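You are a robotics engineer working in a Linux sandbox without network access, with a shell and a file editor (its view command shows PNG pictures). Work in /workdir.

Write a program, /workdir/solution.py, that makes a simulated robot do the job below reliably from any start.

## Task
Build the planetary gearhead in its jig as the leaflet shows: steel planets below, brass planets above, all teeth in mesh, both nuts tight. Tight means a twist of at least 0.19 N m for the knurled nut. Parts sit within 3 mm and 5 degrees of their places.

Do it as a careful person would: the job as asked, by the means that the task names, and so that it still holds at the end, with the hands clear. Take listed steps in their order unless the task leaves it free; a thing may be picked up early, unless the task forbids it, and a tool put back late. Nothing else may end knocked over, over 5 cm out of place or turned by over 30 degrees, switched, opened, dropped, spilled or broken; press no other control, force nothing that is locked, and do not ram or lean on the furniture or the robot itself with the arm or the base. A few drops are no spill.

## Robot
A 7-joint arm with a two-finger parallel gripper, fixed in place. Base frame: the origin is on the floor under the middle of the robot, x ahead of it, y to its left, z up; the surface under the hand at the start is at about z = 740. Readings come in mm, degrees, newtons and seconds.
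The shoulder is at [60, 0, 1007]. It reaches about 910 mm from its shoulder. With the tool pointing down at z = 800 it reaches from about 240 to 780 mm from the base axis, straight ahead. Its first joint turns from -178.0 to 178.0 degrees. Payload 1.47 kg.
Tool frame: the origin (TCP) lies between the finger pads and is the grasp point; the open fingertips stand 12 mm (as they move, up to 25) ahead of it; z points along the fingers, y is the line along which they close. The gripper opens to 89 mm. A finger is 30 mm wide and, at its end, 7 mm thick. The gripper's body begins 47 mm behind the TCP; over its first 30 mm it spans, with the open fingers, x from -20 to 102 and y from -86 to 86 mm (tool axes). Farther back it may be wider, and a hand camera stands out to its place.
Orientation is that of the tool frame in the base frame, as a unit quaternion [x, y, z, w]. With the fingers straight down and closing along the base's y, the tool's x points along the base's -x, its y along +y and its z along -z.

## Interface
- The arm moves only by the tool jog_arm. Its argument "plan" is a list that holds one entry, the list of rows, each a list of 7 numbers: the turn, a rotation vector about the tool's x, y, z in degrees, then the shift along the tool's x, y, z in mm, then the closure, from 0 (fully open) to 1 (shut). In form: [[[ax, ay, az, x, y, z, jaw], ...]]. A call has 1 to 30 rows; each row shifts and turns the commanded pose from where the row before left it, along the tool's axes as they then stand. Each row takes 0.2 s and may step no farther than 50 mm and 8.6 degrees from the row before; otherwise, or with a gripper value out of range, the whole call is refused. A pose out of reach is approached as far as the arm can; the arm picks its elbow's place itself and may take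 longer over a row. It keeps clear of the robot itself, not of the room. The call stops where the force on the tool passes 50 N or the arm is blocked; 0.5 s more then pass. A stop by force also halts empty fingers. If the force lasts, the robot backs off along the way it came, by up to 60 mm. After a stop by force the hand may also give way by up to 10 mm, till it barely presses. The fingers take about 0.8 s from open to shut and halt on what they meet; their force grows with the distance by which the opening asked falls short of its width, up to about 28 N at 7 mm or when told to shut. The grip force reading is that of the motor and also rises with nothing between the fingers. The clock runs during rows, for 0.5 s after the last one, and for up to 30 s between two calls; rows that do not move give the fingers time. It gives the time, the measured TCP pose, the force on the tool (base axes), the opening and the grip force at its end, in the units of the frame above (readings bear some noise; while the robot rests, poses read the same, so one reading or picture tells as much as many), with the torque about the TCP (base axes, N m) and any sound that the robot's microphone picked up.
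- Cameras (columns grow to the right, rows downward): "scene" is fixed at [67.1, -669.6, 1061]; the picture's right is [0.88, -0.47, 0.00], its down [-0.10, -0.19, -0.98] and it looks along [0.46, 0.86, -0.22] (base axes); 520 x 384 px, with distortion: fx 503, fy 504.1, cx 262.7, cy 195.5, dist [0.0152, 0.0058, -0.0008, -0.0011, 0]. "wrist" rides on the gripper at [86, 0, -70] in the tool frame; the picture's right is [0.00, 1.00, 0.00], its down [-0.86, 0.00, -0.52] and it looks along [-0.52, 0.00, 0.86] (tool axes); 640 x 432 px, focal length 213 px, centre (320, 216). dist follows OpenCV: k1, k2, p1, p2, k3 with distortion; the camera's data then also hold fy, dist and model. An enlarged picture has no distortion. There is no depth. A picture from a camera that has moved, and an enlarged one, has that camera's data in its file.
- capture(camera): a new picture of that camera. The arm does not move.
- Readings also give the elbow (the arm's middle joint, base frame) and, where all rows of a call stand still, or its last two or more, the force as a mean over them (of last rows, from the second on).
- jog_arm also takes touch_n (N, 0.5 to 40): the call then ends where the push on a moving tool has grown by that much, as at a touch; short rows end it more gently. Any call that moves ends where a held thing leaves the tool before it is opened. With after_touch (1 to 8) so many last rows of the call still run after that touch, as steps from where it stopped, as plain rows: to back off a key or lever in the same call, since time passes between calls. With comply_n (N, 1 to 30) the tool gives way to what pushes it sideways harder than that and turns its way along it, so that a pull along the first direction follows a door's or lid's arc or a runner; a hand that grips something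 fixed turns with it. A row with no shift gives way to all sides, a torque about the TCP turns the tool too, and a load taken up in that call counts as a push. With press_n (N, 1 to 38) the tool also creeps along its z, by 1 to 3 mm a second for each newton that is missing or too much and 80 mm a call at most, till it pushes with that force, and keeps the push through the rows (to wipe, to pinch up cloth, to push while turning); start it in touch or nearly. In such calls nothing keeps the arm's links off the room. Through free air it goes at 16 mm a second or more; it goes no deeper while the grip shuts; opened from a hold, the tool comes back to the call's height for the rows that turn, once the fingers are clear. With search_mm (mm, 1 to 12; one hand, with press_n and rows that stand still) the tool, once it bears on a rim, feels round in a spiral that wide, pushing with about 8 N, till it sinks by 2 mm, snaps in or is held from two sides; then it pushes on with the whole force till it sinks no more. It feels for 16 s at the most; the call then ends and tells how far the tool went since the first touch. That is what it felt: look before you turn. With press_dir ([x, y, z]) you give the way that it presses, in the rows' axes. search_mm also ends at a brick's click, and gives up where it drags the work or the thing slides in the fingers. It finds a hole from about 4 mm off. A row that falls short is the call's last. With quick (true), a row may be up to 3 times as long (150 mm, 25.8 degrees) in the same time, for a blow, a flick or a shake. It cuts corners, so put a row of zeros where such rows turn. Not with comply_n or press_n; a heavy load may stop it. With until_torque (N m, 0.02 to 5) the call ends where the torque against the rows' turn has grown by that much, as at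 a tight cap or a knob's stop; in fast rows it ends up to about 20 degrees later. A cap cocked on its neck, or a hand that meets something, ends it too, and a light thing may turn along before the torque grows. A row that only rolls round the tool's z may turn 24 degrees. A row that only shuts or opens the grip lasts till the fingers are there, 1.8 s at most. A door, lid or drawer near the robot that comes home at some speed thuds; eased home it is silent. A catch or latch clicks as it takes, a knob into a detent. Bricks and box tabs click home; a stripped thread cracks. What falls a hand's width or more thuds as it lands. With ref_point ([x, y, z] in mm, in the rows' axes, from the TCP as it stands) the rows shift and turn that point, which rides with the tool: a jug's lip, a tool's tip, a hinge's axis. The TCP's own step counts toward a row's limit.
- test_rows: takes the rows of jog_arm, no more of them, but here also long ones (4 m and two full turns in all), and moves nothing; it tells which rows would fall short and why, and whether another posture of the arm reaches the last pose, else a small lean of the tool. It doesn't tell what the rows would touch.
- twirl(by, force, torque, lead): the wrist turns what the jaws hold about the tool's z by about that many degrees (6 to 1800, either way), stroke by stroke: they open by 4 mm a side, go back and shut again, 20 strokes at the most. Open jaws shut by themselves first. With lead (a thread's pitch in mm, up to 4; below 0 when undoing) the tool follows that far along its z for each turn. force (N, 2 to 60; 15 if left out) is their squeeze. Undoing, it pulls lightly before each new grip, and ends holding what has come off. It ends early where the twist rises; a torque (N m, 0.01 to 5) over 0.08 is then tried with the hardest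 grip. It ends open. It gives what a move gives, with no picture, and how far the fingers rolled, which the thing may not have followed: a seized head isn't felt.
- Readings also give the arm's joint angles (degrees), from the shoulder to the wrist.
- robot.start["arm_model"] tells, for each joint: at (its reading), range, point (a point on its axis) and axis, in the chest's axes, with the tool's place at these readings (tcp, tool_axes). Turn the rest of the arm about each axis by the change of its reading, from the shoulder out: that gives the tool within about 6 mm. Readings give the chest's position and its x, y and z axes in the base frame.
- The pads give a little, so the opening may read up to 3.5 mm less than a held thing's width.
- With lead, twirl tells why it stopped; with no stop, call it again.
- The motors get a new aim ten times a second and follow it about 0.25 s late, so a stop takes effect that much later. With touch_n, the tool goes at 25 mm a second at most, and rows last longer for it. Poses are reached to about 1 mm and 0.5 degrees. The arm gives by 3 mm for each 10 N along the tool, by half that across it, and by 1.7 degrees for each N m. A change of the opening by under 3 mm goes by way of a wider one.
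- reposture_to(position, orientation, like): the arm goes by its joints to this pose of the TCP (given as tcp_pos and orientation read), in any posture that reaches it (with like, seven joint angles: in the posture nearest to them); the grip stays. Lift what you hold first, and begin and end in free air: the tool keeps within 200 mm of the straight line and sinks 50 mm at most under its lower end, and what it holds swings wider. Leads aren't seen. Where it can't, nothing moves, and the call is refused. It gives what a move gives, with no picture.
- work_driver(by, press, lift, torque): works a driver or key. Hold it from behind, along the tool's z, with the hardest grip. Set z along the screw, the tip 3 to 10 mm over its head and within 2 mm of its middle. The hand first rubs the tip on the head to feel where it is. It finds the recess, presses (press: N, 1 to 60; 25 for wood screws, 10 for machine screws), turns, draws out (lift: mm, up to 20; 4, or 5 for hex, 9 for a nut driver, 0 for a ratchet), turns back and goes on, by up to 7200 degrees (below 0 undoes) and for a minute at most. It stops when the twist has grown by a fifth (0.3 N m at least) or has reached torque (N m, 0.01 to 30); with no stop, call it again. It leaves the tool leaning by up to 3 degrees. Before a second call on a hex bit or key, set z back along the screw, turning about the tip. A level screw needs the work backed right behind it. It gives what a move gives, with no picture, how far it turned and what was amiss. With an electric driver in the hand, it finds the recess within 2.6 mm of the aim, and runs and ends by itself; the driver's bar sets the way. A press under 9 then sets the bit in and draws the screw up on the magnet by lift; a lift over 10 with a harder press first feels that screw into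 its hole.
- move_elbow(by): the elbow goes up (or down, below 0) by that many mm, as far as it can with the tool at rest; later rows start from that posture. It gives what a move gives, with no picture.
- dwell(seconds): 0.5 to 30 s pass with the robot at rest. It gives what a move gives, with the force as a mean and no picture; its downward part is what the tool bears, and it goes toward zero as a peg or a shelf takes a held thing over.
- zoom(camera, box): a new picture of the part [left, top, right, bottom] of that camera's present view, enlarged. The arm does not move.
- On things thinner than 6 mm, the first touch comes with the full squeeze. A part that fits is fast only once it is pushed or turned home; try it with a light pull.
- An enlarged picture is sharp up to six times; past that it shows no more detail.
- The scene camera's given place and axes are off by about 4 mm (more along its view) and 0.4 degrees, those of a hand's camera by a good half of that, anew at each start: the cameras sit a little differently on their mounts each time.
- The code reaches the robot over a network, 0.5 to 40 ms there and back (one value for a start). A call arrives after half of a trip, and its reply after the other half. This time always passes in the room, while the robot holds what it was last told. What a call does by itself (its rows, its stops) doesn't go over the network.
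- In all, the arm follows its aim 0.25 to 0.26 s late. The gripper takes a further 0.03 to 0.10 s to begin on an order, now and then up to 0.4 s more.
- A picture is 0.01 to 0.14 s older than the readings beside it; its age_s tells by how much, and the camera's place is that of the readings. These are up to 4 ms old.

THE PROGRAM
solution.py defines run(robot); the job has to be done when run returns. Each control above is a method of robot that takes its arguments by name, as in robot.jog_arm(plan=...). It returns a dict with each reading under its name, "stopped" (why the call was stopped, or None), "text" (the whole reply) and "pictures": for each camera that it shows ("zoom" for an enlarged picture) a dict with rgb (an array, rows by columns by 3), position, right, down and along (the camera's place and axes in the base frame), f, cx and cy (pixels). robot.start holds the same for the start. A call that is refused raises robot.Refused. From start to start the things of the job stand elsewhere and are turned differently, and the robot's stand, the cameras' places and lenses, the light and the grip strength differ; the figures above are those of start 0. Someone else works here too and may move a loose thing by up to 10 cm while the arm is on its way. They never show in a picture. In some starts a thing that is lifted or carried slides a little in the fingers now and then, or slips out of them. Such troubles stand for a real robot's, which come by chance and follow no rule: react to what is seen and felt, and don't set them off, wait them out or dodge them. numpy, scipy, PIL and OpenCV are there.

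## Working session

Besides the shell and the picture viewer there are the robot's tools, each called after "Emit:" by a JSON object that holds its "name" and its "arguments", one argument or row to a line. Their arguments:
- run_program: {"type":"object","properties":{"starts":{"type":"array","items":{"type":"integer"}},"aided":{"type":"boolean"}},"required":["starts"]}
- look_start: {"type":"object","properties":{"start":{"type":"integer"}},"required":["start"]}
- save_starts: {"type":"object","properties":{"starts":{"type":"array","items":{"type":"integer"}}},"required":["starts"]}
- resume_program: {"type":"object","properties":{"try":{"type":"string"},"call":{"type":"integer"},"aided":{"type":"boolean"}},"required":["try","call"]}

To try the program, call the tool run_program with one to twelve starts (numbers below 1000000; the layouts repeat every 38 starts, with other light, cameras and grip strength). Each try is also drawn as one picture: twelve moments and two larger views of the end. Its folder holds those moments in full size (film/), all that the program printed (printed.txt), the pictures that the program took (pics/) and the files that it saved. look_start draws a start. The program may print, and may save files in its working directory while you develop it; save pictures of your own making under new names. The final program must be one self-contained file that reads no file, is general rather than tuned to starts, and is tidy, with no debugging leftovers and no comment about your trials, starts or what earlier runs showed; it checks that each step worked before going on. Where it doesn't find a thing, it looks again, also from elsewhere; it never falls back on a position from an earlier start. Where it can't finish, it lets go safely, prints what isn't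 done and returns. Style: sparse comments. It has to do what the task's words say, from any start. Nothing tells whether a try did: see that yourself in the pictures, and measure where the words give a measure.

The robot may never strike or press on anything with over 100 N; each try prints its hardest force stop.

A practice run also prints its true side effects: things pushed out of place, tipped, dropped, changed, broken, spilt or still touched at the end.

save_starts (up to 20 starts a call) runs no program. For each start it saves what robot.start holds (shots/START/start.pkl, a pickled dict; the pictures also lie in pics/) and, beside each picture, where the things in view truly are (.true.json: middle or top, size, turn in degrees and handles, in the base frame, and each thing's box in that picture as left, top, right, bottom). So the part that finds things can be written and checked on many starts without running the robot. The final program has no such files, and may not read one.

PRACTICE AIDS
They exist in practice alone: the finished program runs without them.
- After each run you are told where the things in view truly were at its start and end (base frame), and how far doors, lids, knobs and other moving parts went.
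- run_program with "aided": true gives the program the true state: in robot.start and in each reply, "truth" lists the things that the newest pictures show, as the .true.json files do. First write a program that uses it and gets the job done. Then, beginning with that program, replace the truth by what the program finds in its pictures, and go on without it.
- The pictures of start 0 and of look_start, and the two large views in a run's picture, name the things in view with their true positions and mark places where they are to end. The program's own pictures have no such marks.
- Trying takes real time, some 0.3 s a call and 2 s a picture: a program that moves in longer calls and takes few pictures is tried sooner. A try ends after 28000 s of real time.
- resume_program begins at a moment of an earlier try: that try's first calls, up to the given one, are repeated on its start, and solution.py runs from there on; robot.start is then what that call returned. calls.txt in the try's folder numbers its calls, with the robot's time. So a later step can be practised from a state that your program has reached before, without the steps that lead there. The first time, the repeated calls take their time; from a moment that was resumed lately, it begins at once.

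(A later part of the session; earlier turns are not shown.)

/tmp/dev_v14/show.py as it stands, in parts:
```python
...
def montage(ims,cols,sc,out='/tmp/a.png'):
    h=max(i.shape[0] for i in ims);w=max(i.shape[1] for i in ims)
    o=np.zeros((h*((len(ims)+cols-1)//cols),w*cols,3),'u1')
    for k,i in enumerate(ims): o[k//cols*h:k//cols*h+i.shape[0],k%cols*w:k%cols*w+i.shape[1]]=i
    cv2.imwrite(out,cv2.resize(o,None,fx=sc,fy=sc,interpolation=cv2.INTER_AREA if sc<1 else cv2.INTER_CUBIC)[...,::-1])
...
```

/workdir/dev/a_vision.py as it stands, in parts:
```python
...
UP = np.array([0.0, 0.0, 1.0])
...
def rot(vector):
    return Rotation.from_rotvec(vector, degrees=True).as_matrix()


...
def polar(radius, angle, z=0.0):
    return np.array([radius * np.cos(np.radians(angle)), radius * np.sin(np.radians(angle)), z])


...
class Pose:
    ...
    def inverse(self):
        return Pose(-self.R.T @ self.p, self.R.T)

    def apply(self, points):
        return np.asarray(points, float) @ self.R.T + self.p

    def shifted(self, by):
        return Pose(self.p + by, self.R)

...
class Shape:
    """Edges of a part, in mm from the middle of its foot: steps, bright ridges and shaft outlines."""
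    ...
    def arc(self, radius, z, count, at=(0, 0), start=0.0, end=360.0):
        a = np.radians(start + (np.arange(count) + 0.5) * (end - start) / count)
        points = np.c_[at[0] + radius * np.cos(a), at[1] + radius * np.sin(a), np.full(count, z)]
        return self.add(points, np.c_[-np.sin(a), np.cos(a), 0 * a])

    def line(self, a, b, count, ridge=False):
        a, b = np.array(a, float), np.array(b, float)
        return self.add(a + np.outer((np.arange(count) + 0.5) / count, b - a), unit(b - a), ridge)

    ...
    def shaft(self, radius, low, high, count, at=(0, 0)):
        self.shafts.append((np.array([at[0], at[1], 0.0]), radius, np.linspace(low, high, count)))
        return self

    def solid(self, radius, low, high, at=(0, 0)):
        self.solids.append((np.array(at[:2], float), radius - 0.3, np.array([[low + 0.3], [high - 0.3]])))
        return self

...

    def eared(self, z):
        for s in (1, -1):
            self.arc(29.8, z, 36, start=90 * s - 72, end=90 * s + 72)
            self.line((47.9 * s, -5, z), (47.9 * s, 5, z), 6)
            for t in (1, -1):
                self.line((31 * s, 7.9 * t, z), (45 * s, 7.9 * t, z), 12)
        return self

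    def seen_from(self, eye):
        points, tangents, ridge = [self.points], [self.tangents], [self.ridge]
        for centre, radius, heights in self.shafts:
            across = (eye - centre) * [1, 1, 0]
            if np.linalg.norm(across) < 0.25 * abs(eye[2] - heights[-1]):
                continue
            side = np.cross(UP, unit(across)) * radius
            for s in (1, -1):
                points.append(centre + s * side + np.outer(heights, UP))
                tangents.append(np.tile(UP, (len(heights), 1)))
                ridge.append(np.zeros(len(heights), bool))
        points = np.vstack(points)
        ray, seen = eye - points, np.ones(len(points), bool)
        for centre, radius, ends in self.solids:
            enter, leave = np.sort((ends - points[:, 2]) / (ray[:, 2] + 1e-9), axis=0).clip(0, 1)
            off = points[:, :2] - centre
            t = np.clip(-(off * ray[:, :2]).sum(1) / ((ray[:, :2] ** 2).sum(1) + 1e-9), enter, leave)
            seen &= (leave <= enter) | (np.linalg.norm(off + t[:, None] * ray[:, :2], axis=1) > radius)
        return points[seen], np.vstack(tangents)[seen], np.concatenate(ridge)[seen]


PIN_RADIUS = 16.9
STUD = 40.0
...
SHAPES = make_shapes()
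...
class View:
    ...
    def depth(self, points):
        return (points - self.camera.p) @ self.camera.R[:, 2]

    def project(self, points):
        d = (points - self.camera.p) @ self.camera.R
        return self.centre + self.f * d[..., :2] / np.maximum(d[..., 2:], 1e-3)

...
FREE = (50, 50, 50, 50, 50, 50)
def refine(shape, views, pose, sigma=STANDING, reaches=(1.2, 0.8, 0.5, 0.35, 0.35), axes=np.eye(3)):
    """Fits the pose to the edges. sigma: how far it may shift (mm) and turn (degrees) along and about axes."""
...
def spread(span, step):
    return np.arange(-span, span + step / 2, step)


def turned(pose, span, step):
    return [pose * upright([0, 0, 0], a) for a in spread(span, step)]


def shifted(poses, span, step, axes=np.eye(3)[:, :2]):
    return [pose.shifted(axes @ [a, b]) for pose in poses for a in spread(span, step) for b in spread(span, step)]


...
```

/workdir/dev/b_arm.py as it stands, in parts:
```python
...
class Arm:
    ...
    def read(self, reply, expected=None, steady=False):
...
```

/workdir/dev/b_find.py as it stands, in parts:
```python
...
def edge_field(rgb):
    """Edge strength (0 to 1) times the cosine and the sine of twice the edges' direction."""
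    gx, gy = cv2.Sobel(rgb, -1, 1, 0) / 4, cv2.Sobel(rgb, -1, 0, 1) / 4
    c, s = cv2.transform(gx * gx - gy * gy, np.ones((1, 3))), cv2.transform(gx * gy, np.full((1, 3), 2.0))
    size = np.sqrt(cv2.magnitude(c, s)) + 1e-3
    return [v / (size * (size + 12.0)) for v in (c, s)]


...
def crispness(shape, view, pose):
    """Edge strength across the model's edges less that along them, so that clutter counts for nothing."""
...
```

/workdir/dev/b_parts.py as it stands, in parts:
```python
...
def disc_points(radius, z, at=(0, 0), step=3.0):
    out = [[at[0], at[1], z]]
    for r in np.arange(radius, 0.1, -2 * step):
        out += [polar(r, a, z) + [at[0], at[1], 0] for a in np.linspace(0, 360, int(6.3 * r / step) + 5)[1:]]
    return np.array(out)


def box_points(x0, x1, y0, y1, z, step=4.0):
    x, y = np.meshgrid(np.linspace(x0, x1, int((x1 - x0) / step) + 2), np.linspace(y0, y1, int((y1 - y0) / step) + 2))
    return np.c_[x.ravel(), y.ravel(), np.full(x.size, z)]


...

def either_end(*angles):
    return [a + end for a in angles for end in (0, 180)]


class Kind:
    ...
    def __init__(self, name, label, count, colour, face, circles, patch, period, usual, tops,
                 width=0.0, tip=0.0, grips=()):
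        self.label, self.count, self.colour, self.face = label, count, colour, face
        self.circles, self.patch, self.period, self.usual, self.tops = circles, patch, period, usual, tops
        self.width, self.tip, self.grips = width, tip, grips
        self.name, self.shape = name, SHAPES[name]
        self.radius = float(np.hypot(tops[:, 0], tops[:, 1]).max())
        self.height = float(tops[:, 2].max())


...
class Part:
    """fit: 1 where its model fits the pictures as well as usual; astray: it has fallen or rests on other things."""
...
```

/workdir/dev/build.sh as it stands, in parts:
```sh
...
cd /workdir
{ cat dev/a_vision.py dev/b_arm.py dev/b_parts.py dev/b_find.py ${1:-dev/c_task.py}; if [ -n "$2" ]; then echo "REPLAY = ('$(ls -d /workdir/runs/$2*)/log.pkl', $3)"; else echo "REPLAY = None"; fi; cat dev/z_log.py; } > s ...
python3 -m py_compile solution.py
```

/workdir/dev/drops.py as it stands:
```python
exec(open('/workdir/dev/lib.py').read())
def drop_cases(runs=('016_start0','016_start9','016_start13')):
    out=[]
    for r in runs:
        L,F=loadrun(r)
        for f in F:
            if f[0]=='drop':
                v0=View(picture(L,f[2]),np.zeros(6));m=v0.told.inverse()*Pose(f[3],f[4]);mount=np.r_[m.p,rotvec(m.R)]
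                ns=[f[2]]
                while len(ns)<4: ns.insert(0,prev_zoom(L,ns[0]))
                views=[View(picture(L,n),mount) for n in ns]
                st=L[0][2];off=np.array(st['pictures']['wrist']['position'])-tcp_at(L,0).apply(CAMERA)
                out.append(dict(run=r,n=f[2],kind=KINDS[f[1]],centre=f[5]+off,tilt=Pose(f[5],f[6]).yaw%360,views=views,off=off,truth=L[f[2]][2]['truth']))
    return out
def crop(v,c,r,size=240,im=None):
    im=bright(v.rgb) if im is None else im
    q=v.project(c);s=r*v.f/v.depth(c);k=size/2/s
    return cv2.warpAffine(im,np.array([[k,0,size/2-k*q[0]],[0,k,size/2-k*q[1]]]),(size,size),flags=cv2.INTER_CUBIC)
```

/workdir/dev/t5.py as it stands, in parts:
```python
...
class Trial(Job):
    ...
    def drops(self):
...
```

```bash
cd /workdir && python3 - <<'E'
p='dev/b_parts.py'
s=open(p).read()
s=s.replace('''def either_end(*angles):''','''class Body:
    """A part as seen from any side, made of cylinders (radius, from, to, ribs, place) and rims (radius, height).

    lathe has only the edges that do not turn with the part; points lie on its surface.
    """

    def __init__(self, cylinders, rims=(), ears=()):
        self.shape, self.lathe, points = Shape(), Shape(), []
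        for radius, low, high, ribs, *at in cylinders:
            count, place = int(8 * np.sqrt(radius)), at or (0, 0)
            for shape in [self.shape] + [self.lathe] * (not at):
                shape.solid(radius, low, high, place).arc(radius, low, count, place).arc(radius, high, count, place)
                shape.shaft(radius, low + 1.5, high - 1.5, int(np.sqrt(4 * (high - low))), place)
                for angle in np.linspace(0, 360, ribs, endpoint=False):
                    shape.line(polar(radius, angle, low + 1.5), polar(radius, angle, high - 1.5), 3)
            points += [disc_points(radius, z, place) for z in np.linspace(low, high, int((high - low) / 6) + 2)]
        for (radius, z), shape in itertools.product(rims, (self.shape, self.lathe)):
            shape.arc(radius, z, int(8 * np.sqrt(radius)))
        for z, side in itertools.product(ears, (1, -1)):
            self.shape.ear(z, side).solid(8, *ears, (side * STUD, 0))
            points.append(box_points(29, 48, -8, 8, z) * [side, 1, 1])
        self.points = np.vstack(points)
        self.middle = UP * self.points[:, 2].max() / 2


def pins_on(top):
    return [(2.5, top, top + 11, 0, *polar(PIN_RADIUS, a)[:2]) for a in (0, 120, 240)]


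PLANET_BODY = Body([(9.3, 0.3, 11.7, 12)], [(6.58, 0), (6.58, 12), (3.4, 0), (3.4, 12)])
BODIES = {
    'housing': Body([(18.3, 0, 14, 0), (29.9, 14, 28, 0), (2.6, 28, 95, 0, STUD, 0), (2.6, 28, 95, 0, -STUD, 0)],
                    [(12.85, 28), (7.9, 28)], (14, 28)),
    'output': Body([(6, 0, 44.2, 0), (21.5, 44.4, 52, 0), *pins_on(52.2)]),
    'middle': Body([(9.3, 0.3, 12.4, 12), (21.5, 12.6, 20.2, 0), *pins_on(20.4)], [(6.58, 0)]),
    'steel': PLANET_BODY, 'brass': PLANET_BODY,
    'ring': Body([(29.9, 0, 21.4, 0)], [(27.3, 0), (27.3, 21.4)], (0, 21.4)),
    'sun': Body([(9.3, 0.3, 14, 12), (5.95, 14, 32.2, 0)], [(6.58, 0)]),
    'cover': Body([(29.9, 0, 10, 0)], [(17.58, 12.1)], (0, 10)),
    'nut': Body([(7, 0, 9, 0), (12.3, 9, 20, 12)], [(3.35, 0), (3.35, 20)])}


def either_end(*angles):''')
s=s.replace("self.name, self.shape = name, SHAPES[name]","self.name, self.shape, self.body = name, SHAPES[name], BODIES.get(name)")
open(p,'w').write(s)
p='dev/a_vision.py'
s=open(p).read()
old=s[s.index("    def eared(self, z):"):s.index("    def seen_from(self, eye):")]
s=s.replace(old,'''    def ear(self, z, side):
        self.line((47.9 * side, -5, z), (47.9 * side, 5, z), 6)
        for y in (7.9, -7.9):
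            self.line((31 * side, y, z), (45 * side, y, z), 12)
        return self

    def eared(self, z):
        for side in (1, -1):
            self.arc(29.8, z, 36, start=90 * side - 72, end=90 * side + 72).ear(z, side)
        return self

''')
open(p,'w').write(s)
E
cat > /tmp/tumble.py <<'E'
def axes_round(step):
    """Turns that point a part's axis evenly in all directions."""
    return [rot(polar(tilt, a)) for tilt in np.linspace(0, 180, 2 * round(90 / step) + 1)
            for a in np.linspace(0, 360, int(360 / step * np.sin(np.radians(tilt))) + 1, endpoint=False)]


class Sketch:
    """A view's edges, coarse and smeared, to rate rough poses quickly."""

    def __init__(self, view, spot):
        self.view, self.shrink = view, min(1.0, view.depth(spot) / view.f / 0.6)
        small = cv2.resize(view.smooth, None, fx=self.shrink, fy=self.shrink, interpolation=cv2.INTER_AREA)
        self.field = cv2.GaussianBlur(np.dstack(edge_field(small)), (0, 0), 1.5)

    def rate(self, shape, pose, shifts):
        view = self.view
        points, tangents, _ = shape.seen_from(pose.inverse().apply(view.camera.p))
        points = pose.apply(points)
        along = view.project(points + tangents @ pose.R.T) - view.project(points)
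        turn = 2 * np.arctan2(along[:, 1], along[:, 0])
        d = np.float32((points - view.camera.p) @ view.camera.R).T[:, None] + np.float32(shifts @ view.camera.R).T[..., None]
        x, y = d[:2] * (np.float32(view.f * self.shrink) / d[2]) + np.float32((view.centre + 0.5) * self.shrink - 0.5)[:, None, None]
        field = cv2.remap(self.field, x, y, cv2.INTER_LINEAR).reshape(len(shifts), -1)
        return field @ np.float32(np.c_[-np.cos(turn), -np.sin(turn)].ravel()) / np.sqrt(len(points))


def recognise_fallen(views, kind, spot, span, ground):
    """Guesses at a part in any attitude, within span of the spot and with its lowest point near that height."""
    body, sketches = kind.body, [Sketch(view, spot) for view in views]
    shifts = np.array([[x, y, 0] for x in spread(span, 2) for y in spread(span, 2) if np.hypot(x, y) < 1.15 * span])
    rough = []
    for R in axes_round(np.clip(250 / np.linalg.norm(body.lathe.points - body.middle, axis=1).max(), 9, 18)):
        pose = Pose([*(spot - R @ body.middle)[:2], ground - (body.points @ R[2]).min()], R)
        score = sum(sketch.rate(body.lathe, pose, shifts) for sketch in sketches)
        rough.append((score.max(), pose.shifted(shifts[score.argmax()])))
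    tried, out = [], []
    for _, pose in sorted(rough, key=lambda guess: -guess[0]):
        if len(tried) == 10:
            break
        if any(q.R[:, 2] @ pose.R[:, 2] > 0.94 and np.linalg.norm(q.apply(body.middle) - pose.apply(body.middle)) < 6 for q in tried):
            continue
        tried.append(pose)
        pose = refine(body.lathe, views, pose, (9, 9, 4, 9, 9, 9), (3.0, 2.0, 1.2, 0.8))[0]
        spins = turned(pose, kind.period / 2, 3)
        pose = spins[int(np.argmax([sum(rate(body.shape, view, [p], 0.3)[0] for view in views) for p in spins]))]
        pose = refine(body.shape, views, pose, FREE, (1.2, 0.8, 0.5))[0]
        out.append(Part(kind, pose, np.mean([crispness(body.shape, view, pose) for view in views]), True))
    return sorted(out, key=lambda p: -p.fit)
E
cat > /tmp/t.py <<'E'
exec(open('/workdir/dev/drops.py').read());exec(open('/tmp/tumble.py').read())
C=drop_cases();ims=[];rng=np.random.default_rng(0)
sel=[int(a) for a in sys.argv[1:]] or range(len(C))
res={}
for i in sel:
    c=C[i];k=c['kind'];t=time.time()
    ground={1:764,6:764,23:764,26:748}.get(i,740)
    out=recognise_fallen(c['views'],k,c['centre']+np.r_[rng.uniform(-14,14,2),0],24,ground)
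    p=out[0];res[i]=(p.pose.p,p.pose.R)
    m=p.pose.apply(k.body.middle)
    rival=[q for q in out if np.linalg.norm(q.pose.apply(k.body.middle)-m)>4 or (abs(q.pose.R[:,2]@p.pose.R[:,2]) if k.name in('steel','brass','ring') else q.pose.R[:,2]@p.pose.R[:,2])<.95]
    print(i,k.name,'tilt %d/%.1f'%(c['tilt'],p.pose.tilt),m-c['centre'],'low %.1f'%(p.pose.apply(k.body.points)[:,2].min()-740),'fit %.2f'%p.fit,'rival',['%.2f@%d'%(q.fit,q.pose.tilt) for q in rival[:2]],'%.1fs'%(time.time()-t),flush=True)
    v=c['views'][0];im=bright(v.rgb);P=k.body.shape.seen_from(p.pose.inverse().apply(v.camera.p))[0]
    for q in v.project(p.pose.apply(P)): cv2.circle(im,tuple(int(x) for x in np.round(q*16)),8,(255,0,0),-1,cv2.LINE_AA,4)
    im=crop(v,c['centre'],max(k.radius,k.height/2)*1.3+4,256,im);cv2.putText(im,'%d'%i,(4,16),0,.55,(255,255,0),2);ims.append(im)
montage(ims,7,1);pickle.dump(res,open('/tmp/res.pkl','wb'))
E
python3 /tmp/t.py
```

```text
0 sun tilt 101/94.0 [ 0.09  1.93 -0.9 ] low -1.2 fit 0.23 rival ['0.18@112', '0.15@137'] 10.7s
1 output tilt 0/3.7 [0.04 1.09 0.03] low 23.9 fit 0.34 rival ['0.23@10', '0.20@14'] 23.0s
2 steel tilt 180/176.7 [0.15 0.57 0.2 ] low -0.4 fit 0.23 rival ['0.17@146', '0.16@31'] 6.4s
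3 nut tilt 89/88.3 [0.49 0.21 0.19] low 0.7 fit 0.33 rival ['0.22@91', '0.18@46'] 8.1s
4 middle tilt 180/177.8 [ 0.31 -0.04 -2.58] low -3.1 fit 0.29 rival ['0.20@15', '0.19@13'] 19.4s
5 brass tilt 89/83.2 [0.45 0.09 0.96] low 0.9 fit 0.31 rival ['0.20@71', '0.20@108'] 6.2s
6 steel tilt 0/179.3 [0.51 0.16 0.89] low 24.7 fit 0.24 rival ['0.18@109', '0.18@145'] 6.7s
7 brass tilt 89/91.8 [-0.33  0.63 -1.42] low -1.1 fit 0.32 rival ['0.16@104', '0.16@76'] 6.1s
8 nut tilt 180/179.7 [-0.39  0.22  0.17] low -0.1 fit 0.36 rival ['0.33@10', '0.32@2'] 8.5s
9 steel tilt 180/178.7 [-0.1   0.09  0.13] low -0.1 fit 0.23 rival ['0.17@149', '0.16@29'] 6.2s
10 brass tilt 180/1.1 [ 0.39 -0.12  0.35] low 0.4 fit 0.27 rival ['0.16@149', '0.16@32'] 6.3s
11 cover tilt 23/23.0 [ 0.92  0.69 -0.44] low 0.1 fit 0.44 rival ['0.42@156', '0.15@26'] 22.2s
12 housing tilt 46/41.4 [-1.29 -0.35  1.12] low -1.8 fit 0.33 rival ['0.19@39', '0.18@22'] 34.1s
13 sun tilt 101/96.6 [ 1.43  0.56 -1.06] low -0.9 fit 0.30 rival ['0.16@40', '0.15@129'] 11.2s
14 output tilt 85/84.9 [ 0.29 -0.32 -0.12] low -0.3 fit 0.33 rival ['0.18@98', '0.16@103'] 24.2s
15 steel tilt 89/90.0 [ 0.48 -0.61 -0.45] low 0.4 fit 0.33 rival ['0.20@97', '0.18@103'] 6.3s
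16 nut tilt 180/179.8 [-0.    0.09  0.41] low 0.5 fit 0.35 rival ['0.29@12', '0.28@8'] 8.3s
17 nut tilt 89/90.8 [ 0.76 -0.11  0.32] low 1.0 fit 0.33 rival ['0.17@9', '0.17@46'] 8.1s
18 steel tilt 89/95.9 [-0.35  0.53 -0.02] low 0.3 fit 0.29 rival ['0.24@81', '0.20@87'] 5.7s
19 brass tilt 180/179.2 [ 0.72 -0.04  0.77] low 0.9 fit 0.24 rival ['0.19@156', '0.17@35'] 6.2s
20 ring tilt 24/23.7 [-0.12 -0.34  0.01] low 0.3 fit 0.41 rival ['0.20@25', '0.19@161'] 23.1s
21 sun tilt 101/96.2 [-1.31 -0.04 -1.3 ] low -1.3 fit 0.28 rival ['0.15@51', '0.15@53'] 10.2s
22 output tilt 72/56.7 [ 4.33  4.61 -2.6 ] low 0.0 fit 0.16 rival ['0.14@60', '0.12@154'] 22.6s
23 steel tilt 0/177.4 [-0.51  0.37  0.62] low 24.4 fit 0.25 rival ['0.18@149', '0.16@141'] 6.5s
24 nut tilt 89/87.1 [ 0.02 -0.47  0.46] low 1.1 fit 0.33 rival ['0.24@92', '0.16@49'] 8.2s
25 middle tilt 134/131.0 [0.12 0.05 0.07] low -1.1 fit 0.26 rival ['0.16@167', '0.16@47'] 19.1s
26 steel tilt 0/1.0 [ 0.34 -0.65  0.28] low 8.6 fit 0.22 rival ['0.18@26', '0.18@150'] 6.1s
27 nut tilt 180/179.2 [-0.69  0.18  0.54] low 0.4 fit 0.35 rival ['0.31@14', '0.30@15'] 8.3s
28 ring tilt 29/148.8 [ 0.54  0.38 -0.13] low -1.1 fit 0.42 rival ['0.18@16', '0.16@24'] 24.2s
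29 housing tilt 89/102.6 [  0.84 -14.1   -9.62] low -27.1 fit 0.17 rival ['0.15@95', '0.14@76'] 33.7s
```

View /tmp/a.png

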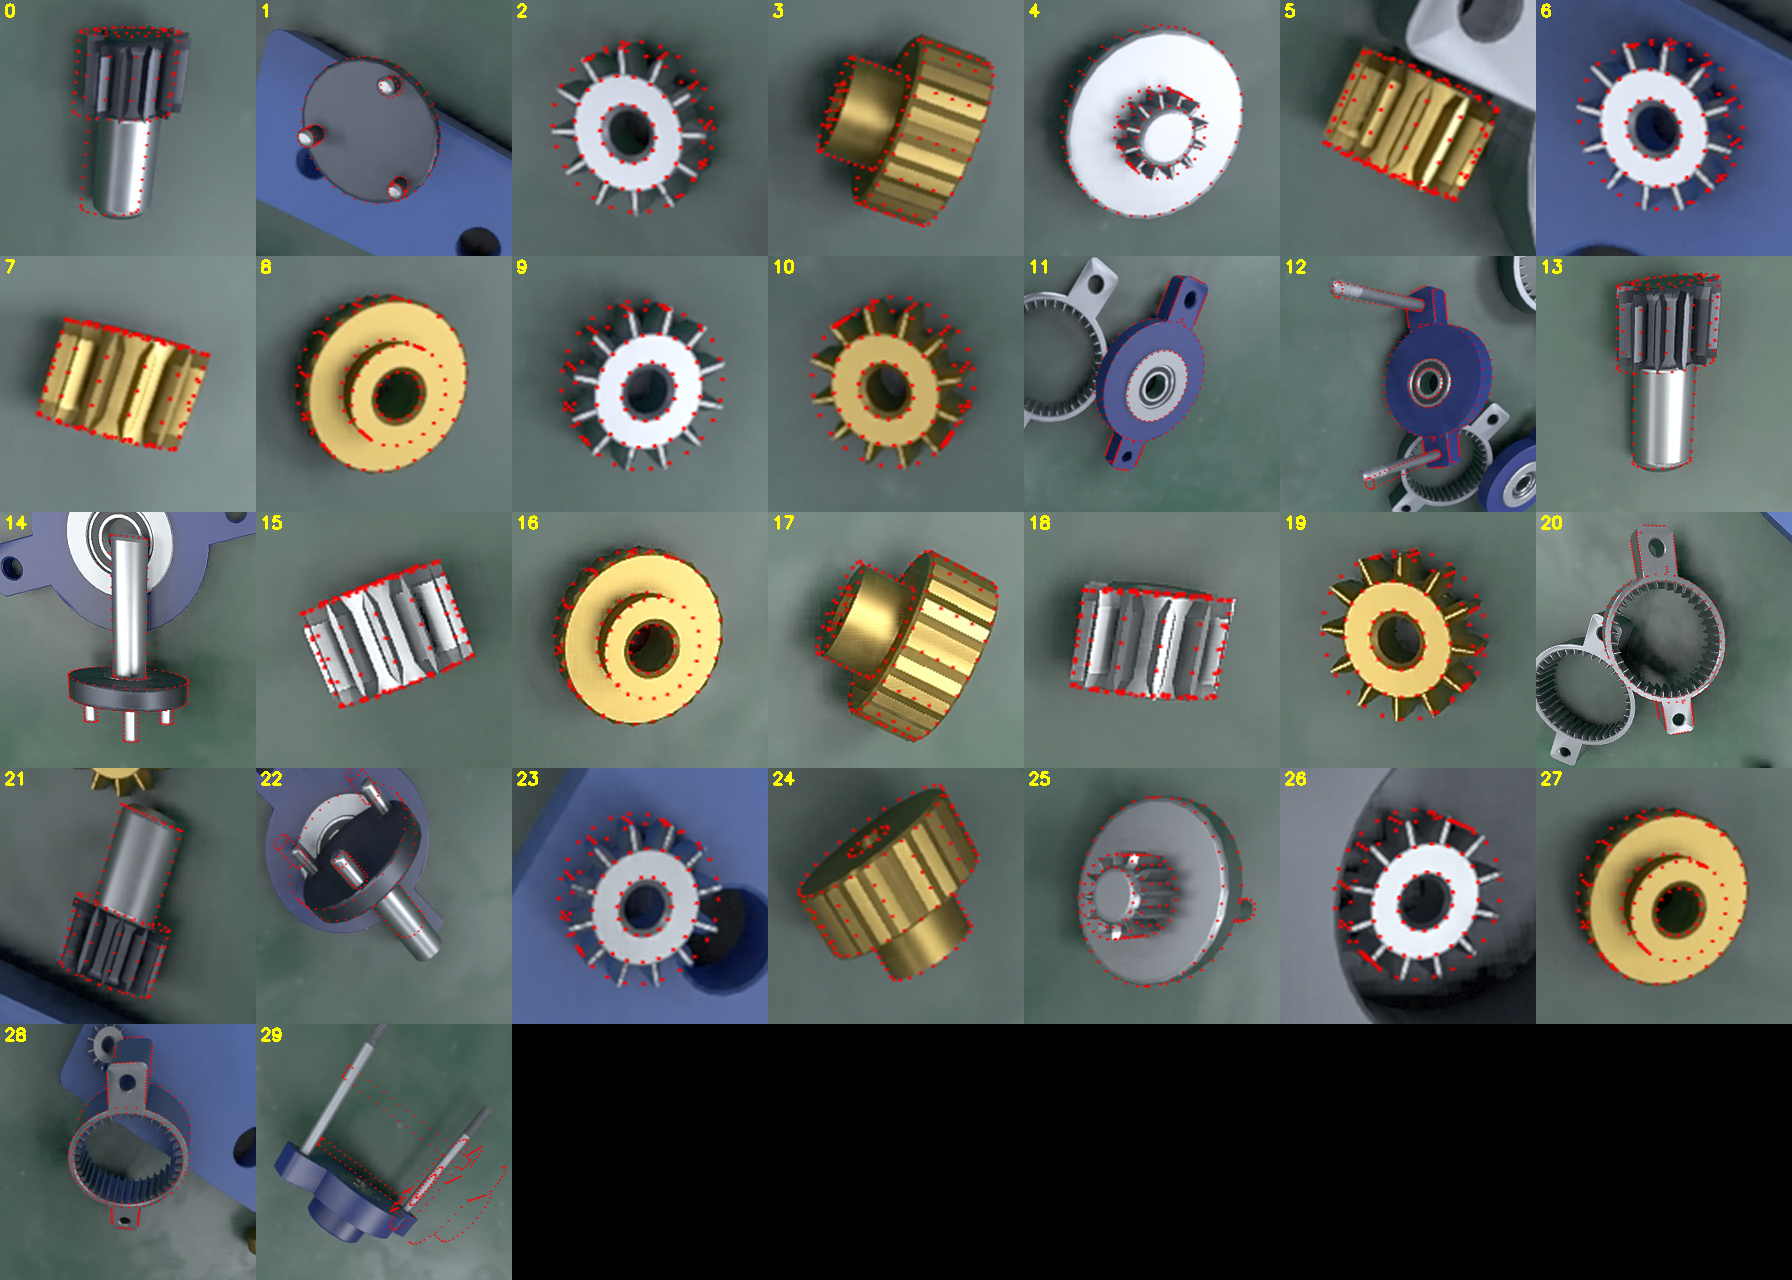

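```bash
cd /workdir; wc -l dev/*.py /tmp/tumble.py /tmp/t.py; cat dev/build.sh
```

```text
   404 dev/a_vision.py
   210 dev/b_arm.py
   222 dev/b_find.py
   154 dev/b_parts.py
    48 dev/base0.py
   650 dev/c_task.py
    15 dev/calls.py
    18 dev/drops.py
    52 dev/geo.py
    29 dev/lib.py
     9 dev/mont.py
    37 dev/show.py
   122 dev/t1.py
   208 dev/t2.py
   231 dev/t3.py
    16 dev/t4.py
   143 dev/t5.py
    20 dev/undef.py
    59 dev/z_log.py
    48 /tmp/tumble.py
    16 /tmp/t.py
  2711 total
#!/bin/bash
# usage: build.sh taskfile [run_dir call]
cd /workdir
{ cat dev/a_vision.py dev/b_arm.py dev/b_parts.py dev/b_find.py ${1:-dev/c_task.py}; if [ -n "$2" ]; then echo "REPLAY = ('$(ls -d /workdir/runs/$2*)/log.pkl', $3)"; else echo "REPLAY = None"; fi; cat dev/z_log.py; } > solution.py
python3 -m py_compile solution.py
```

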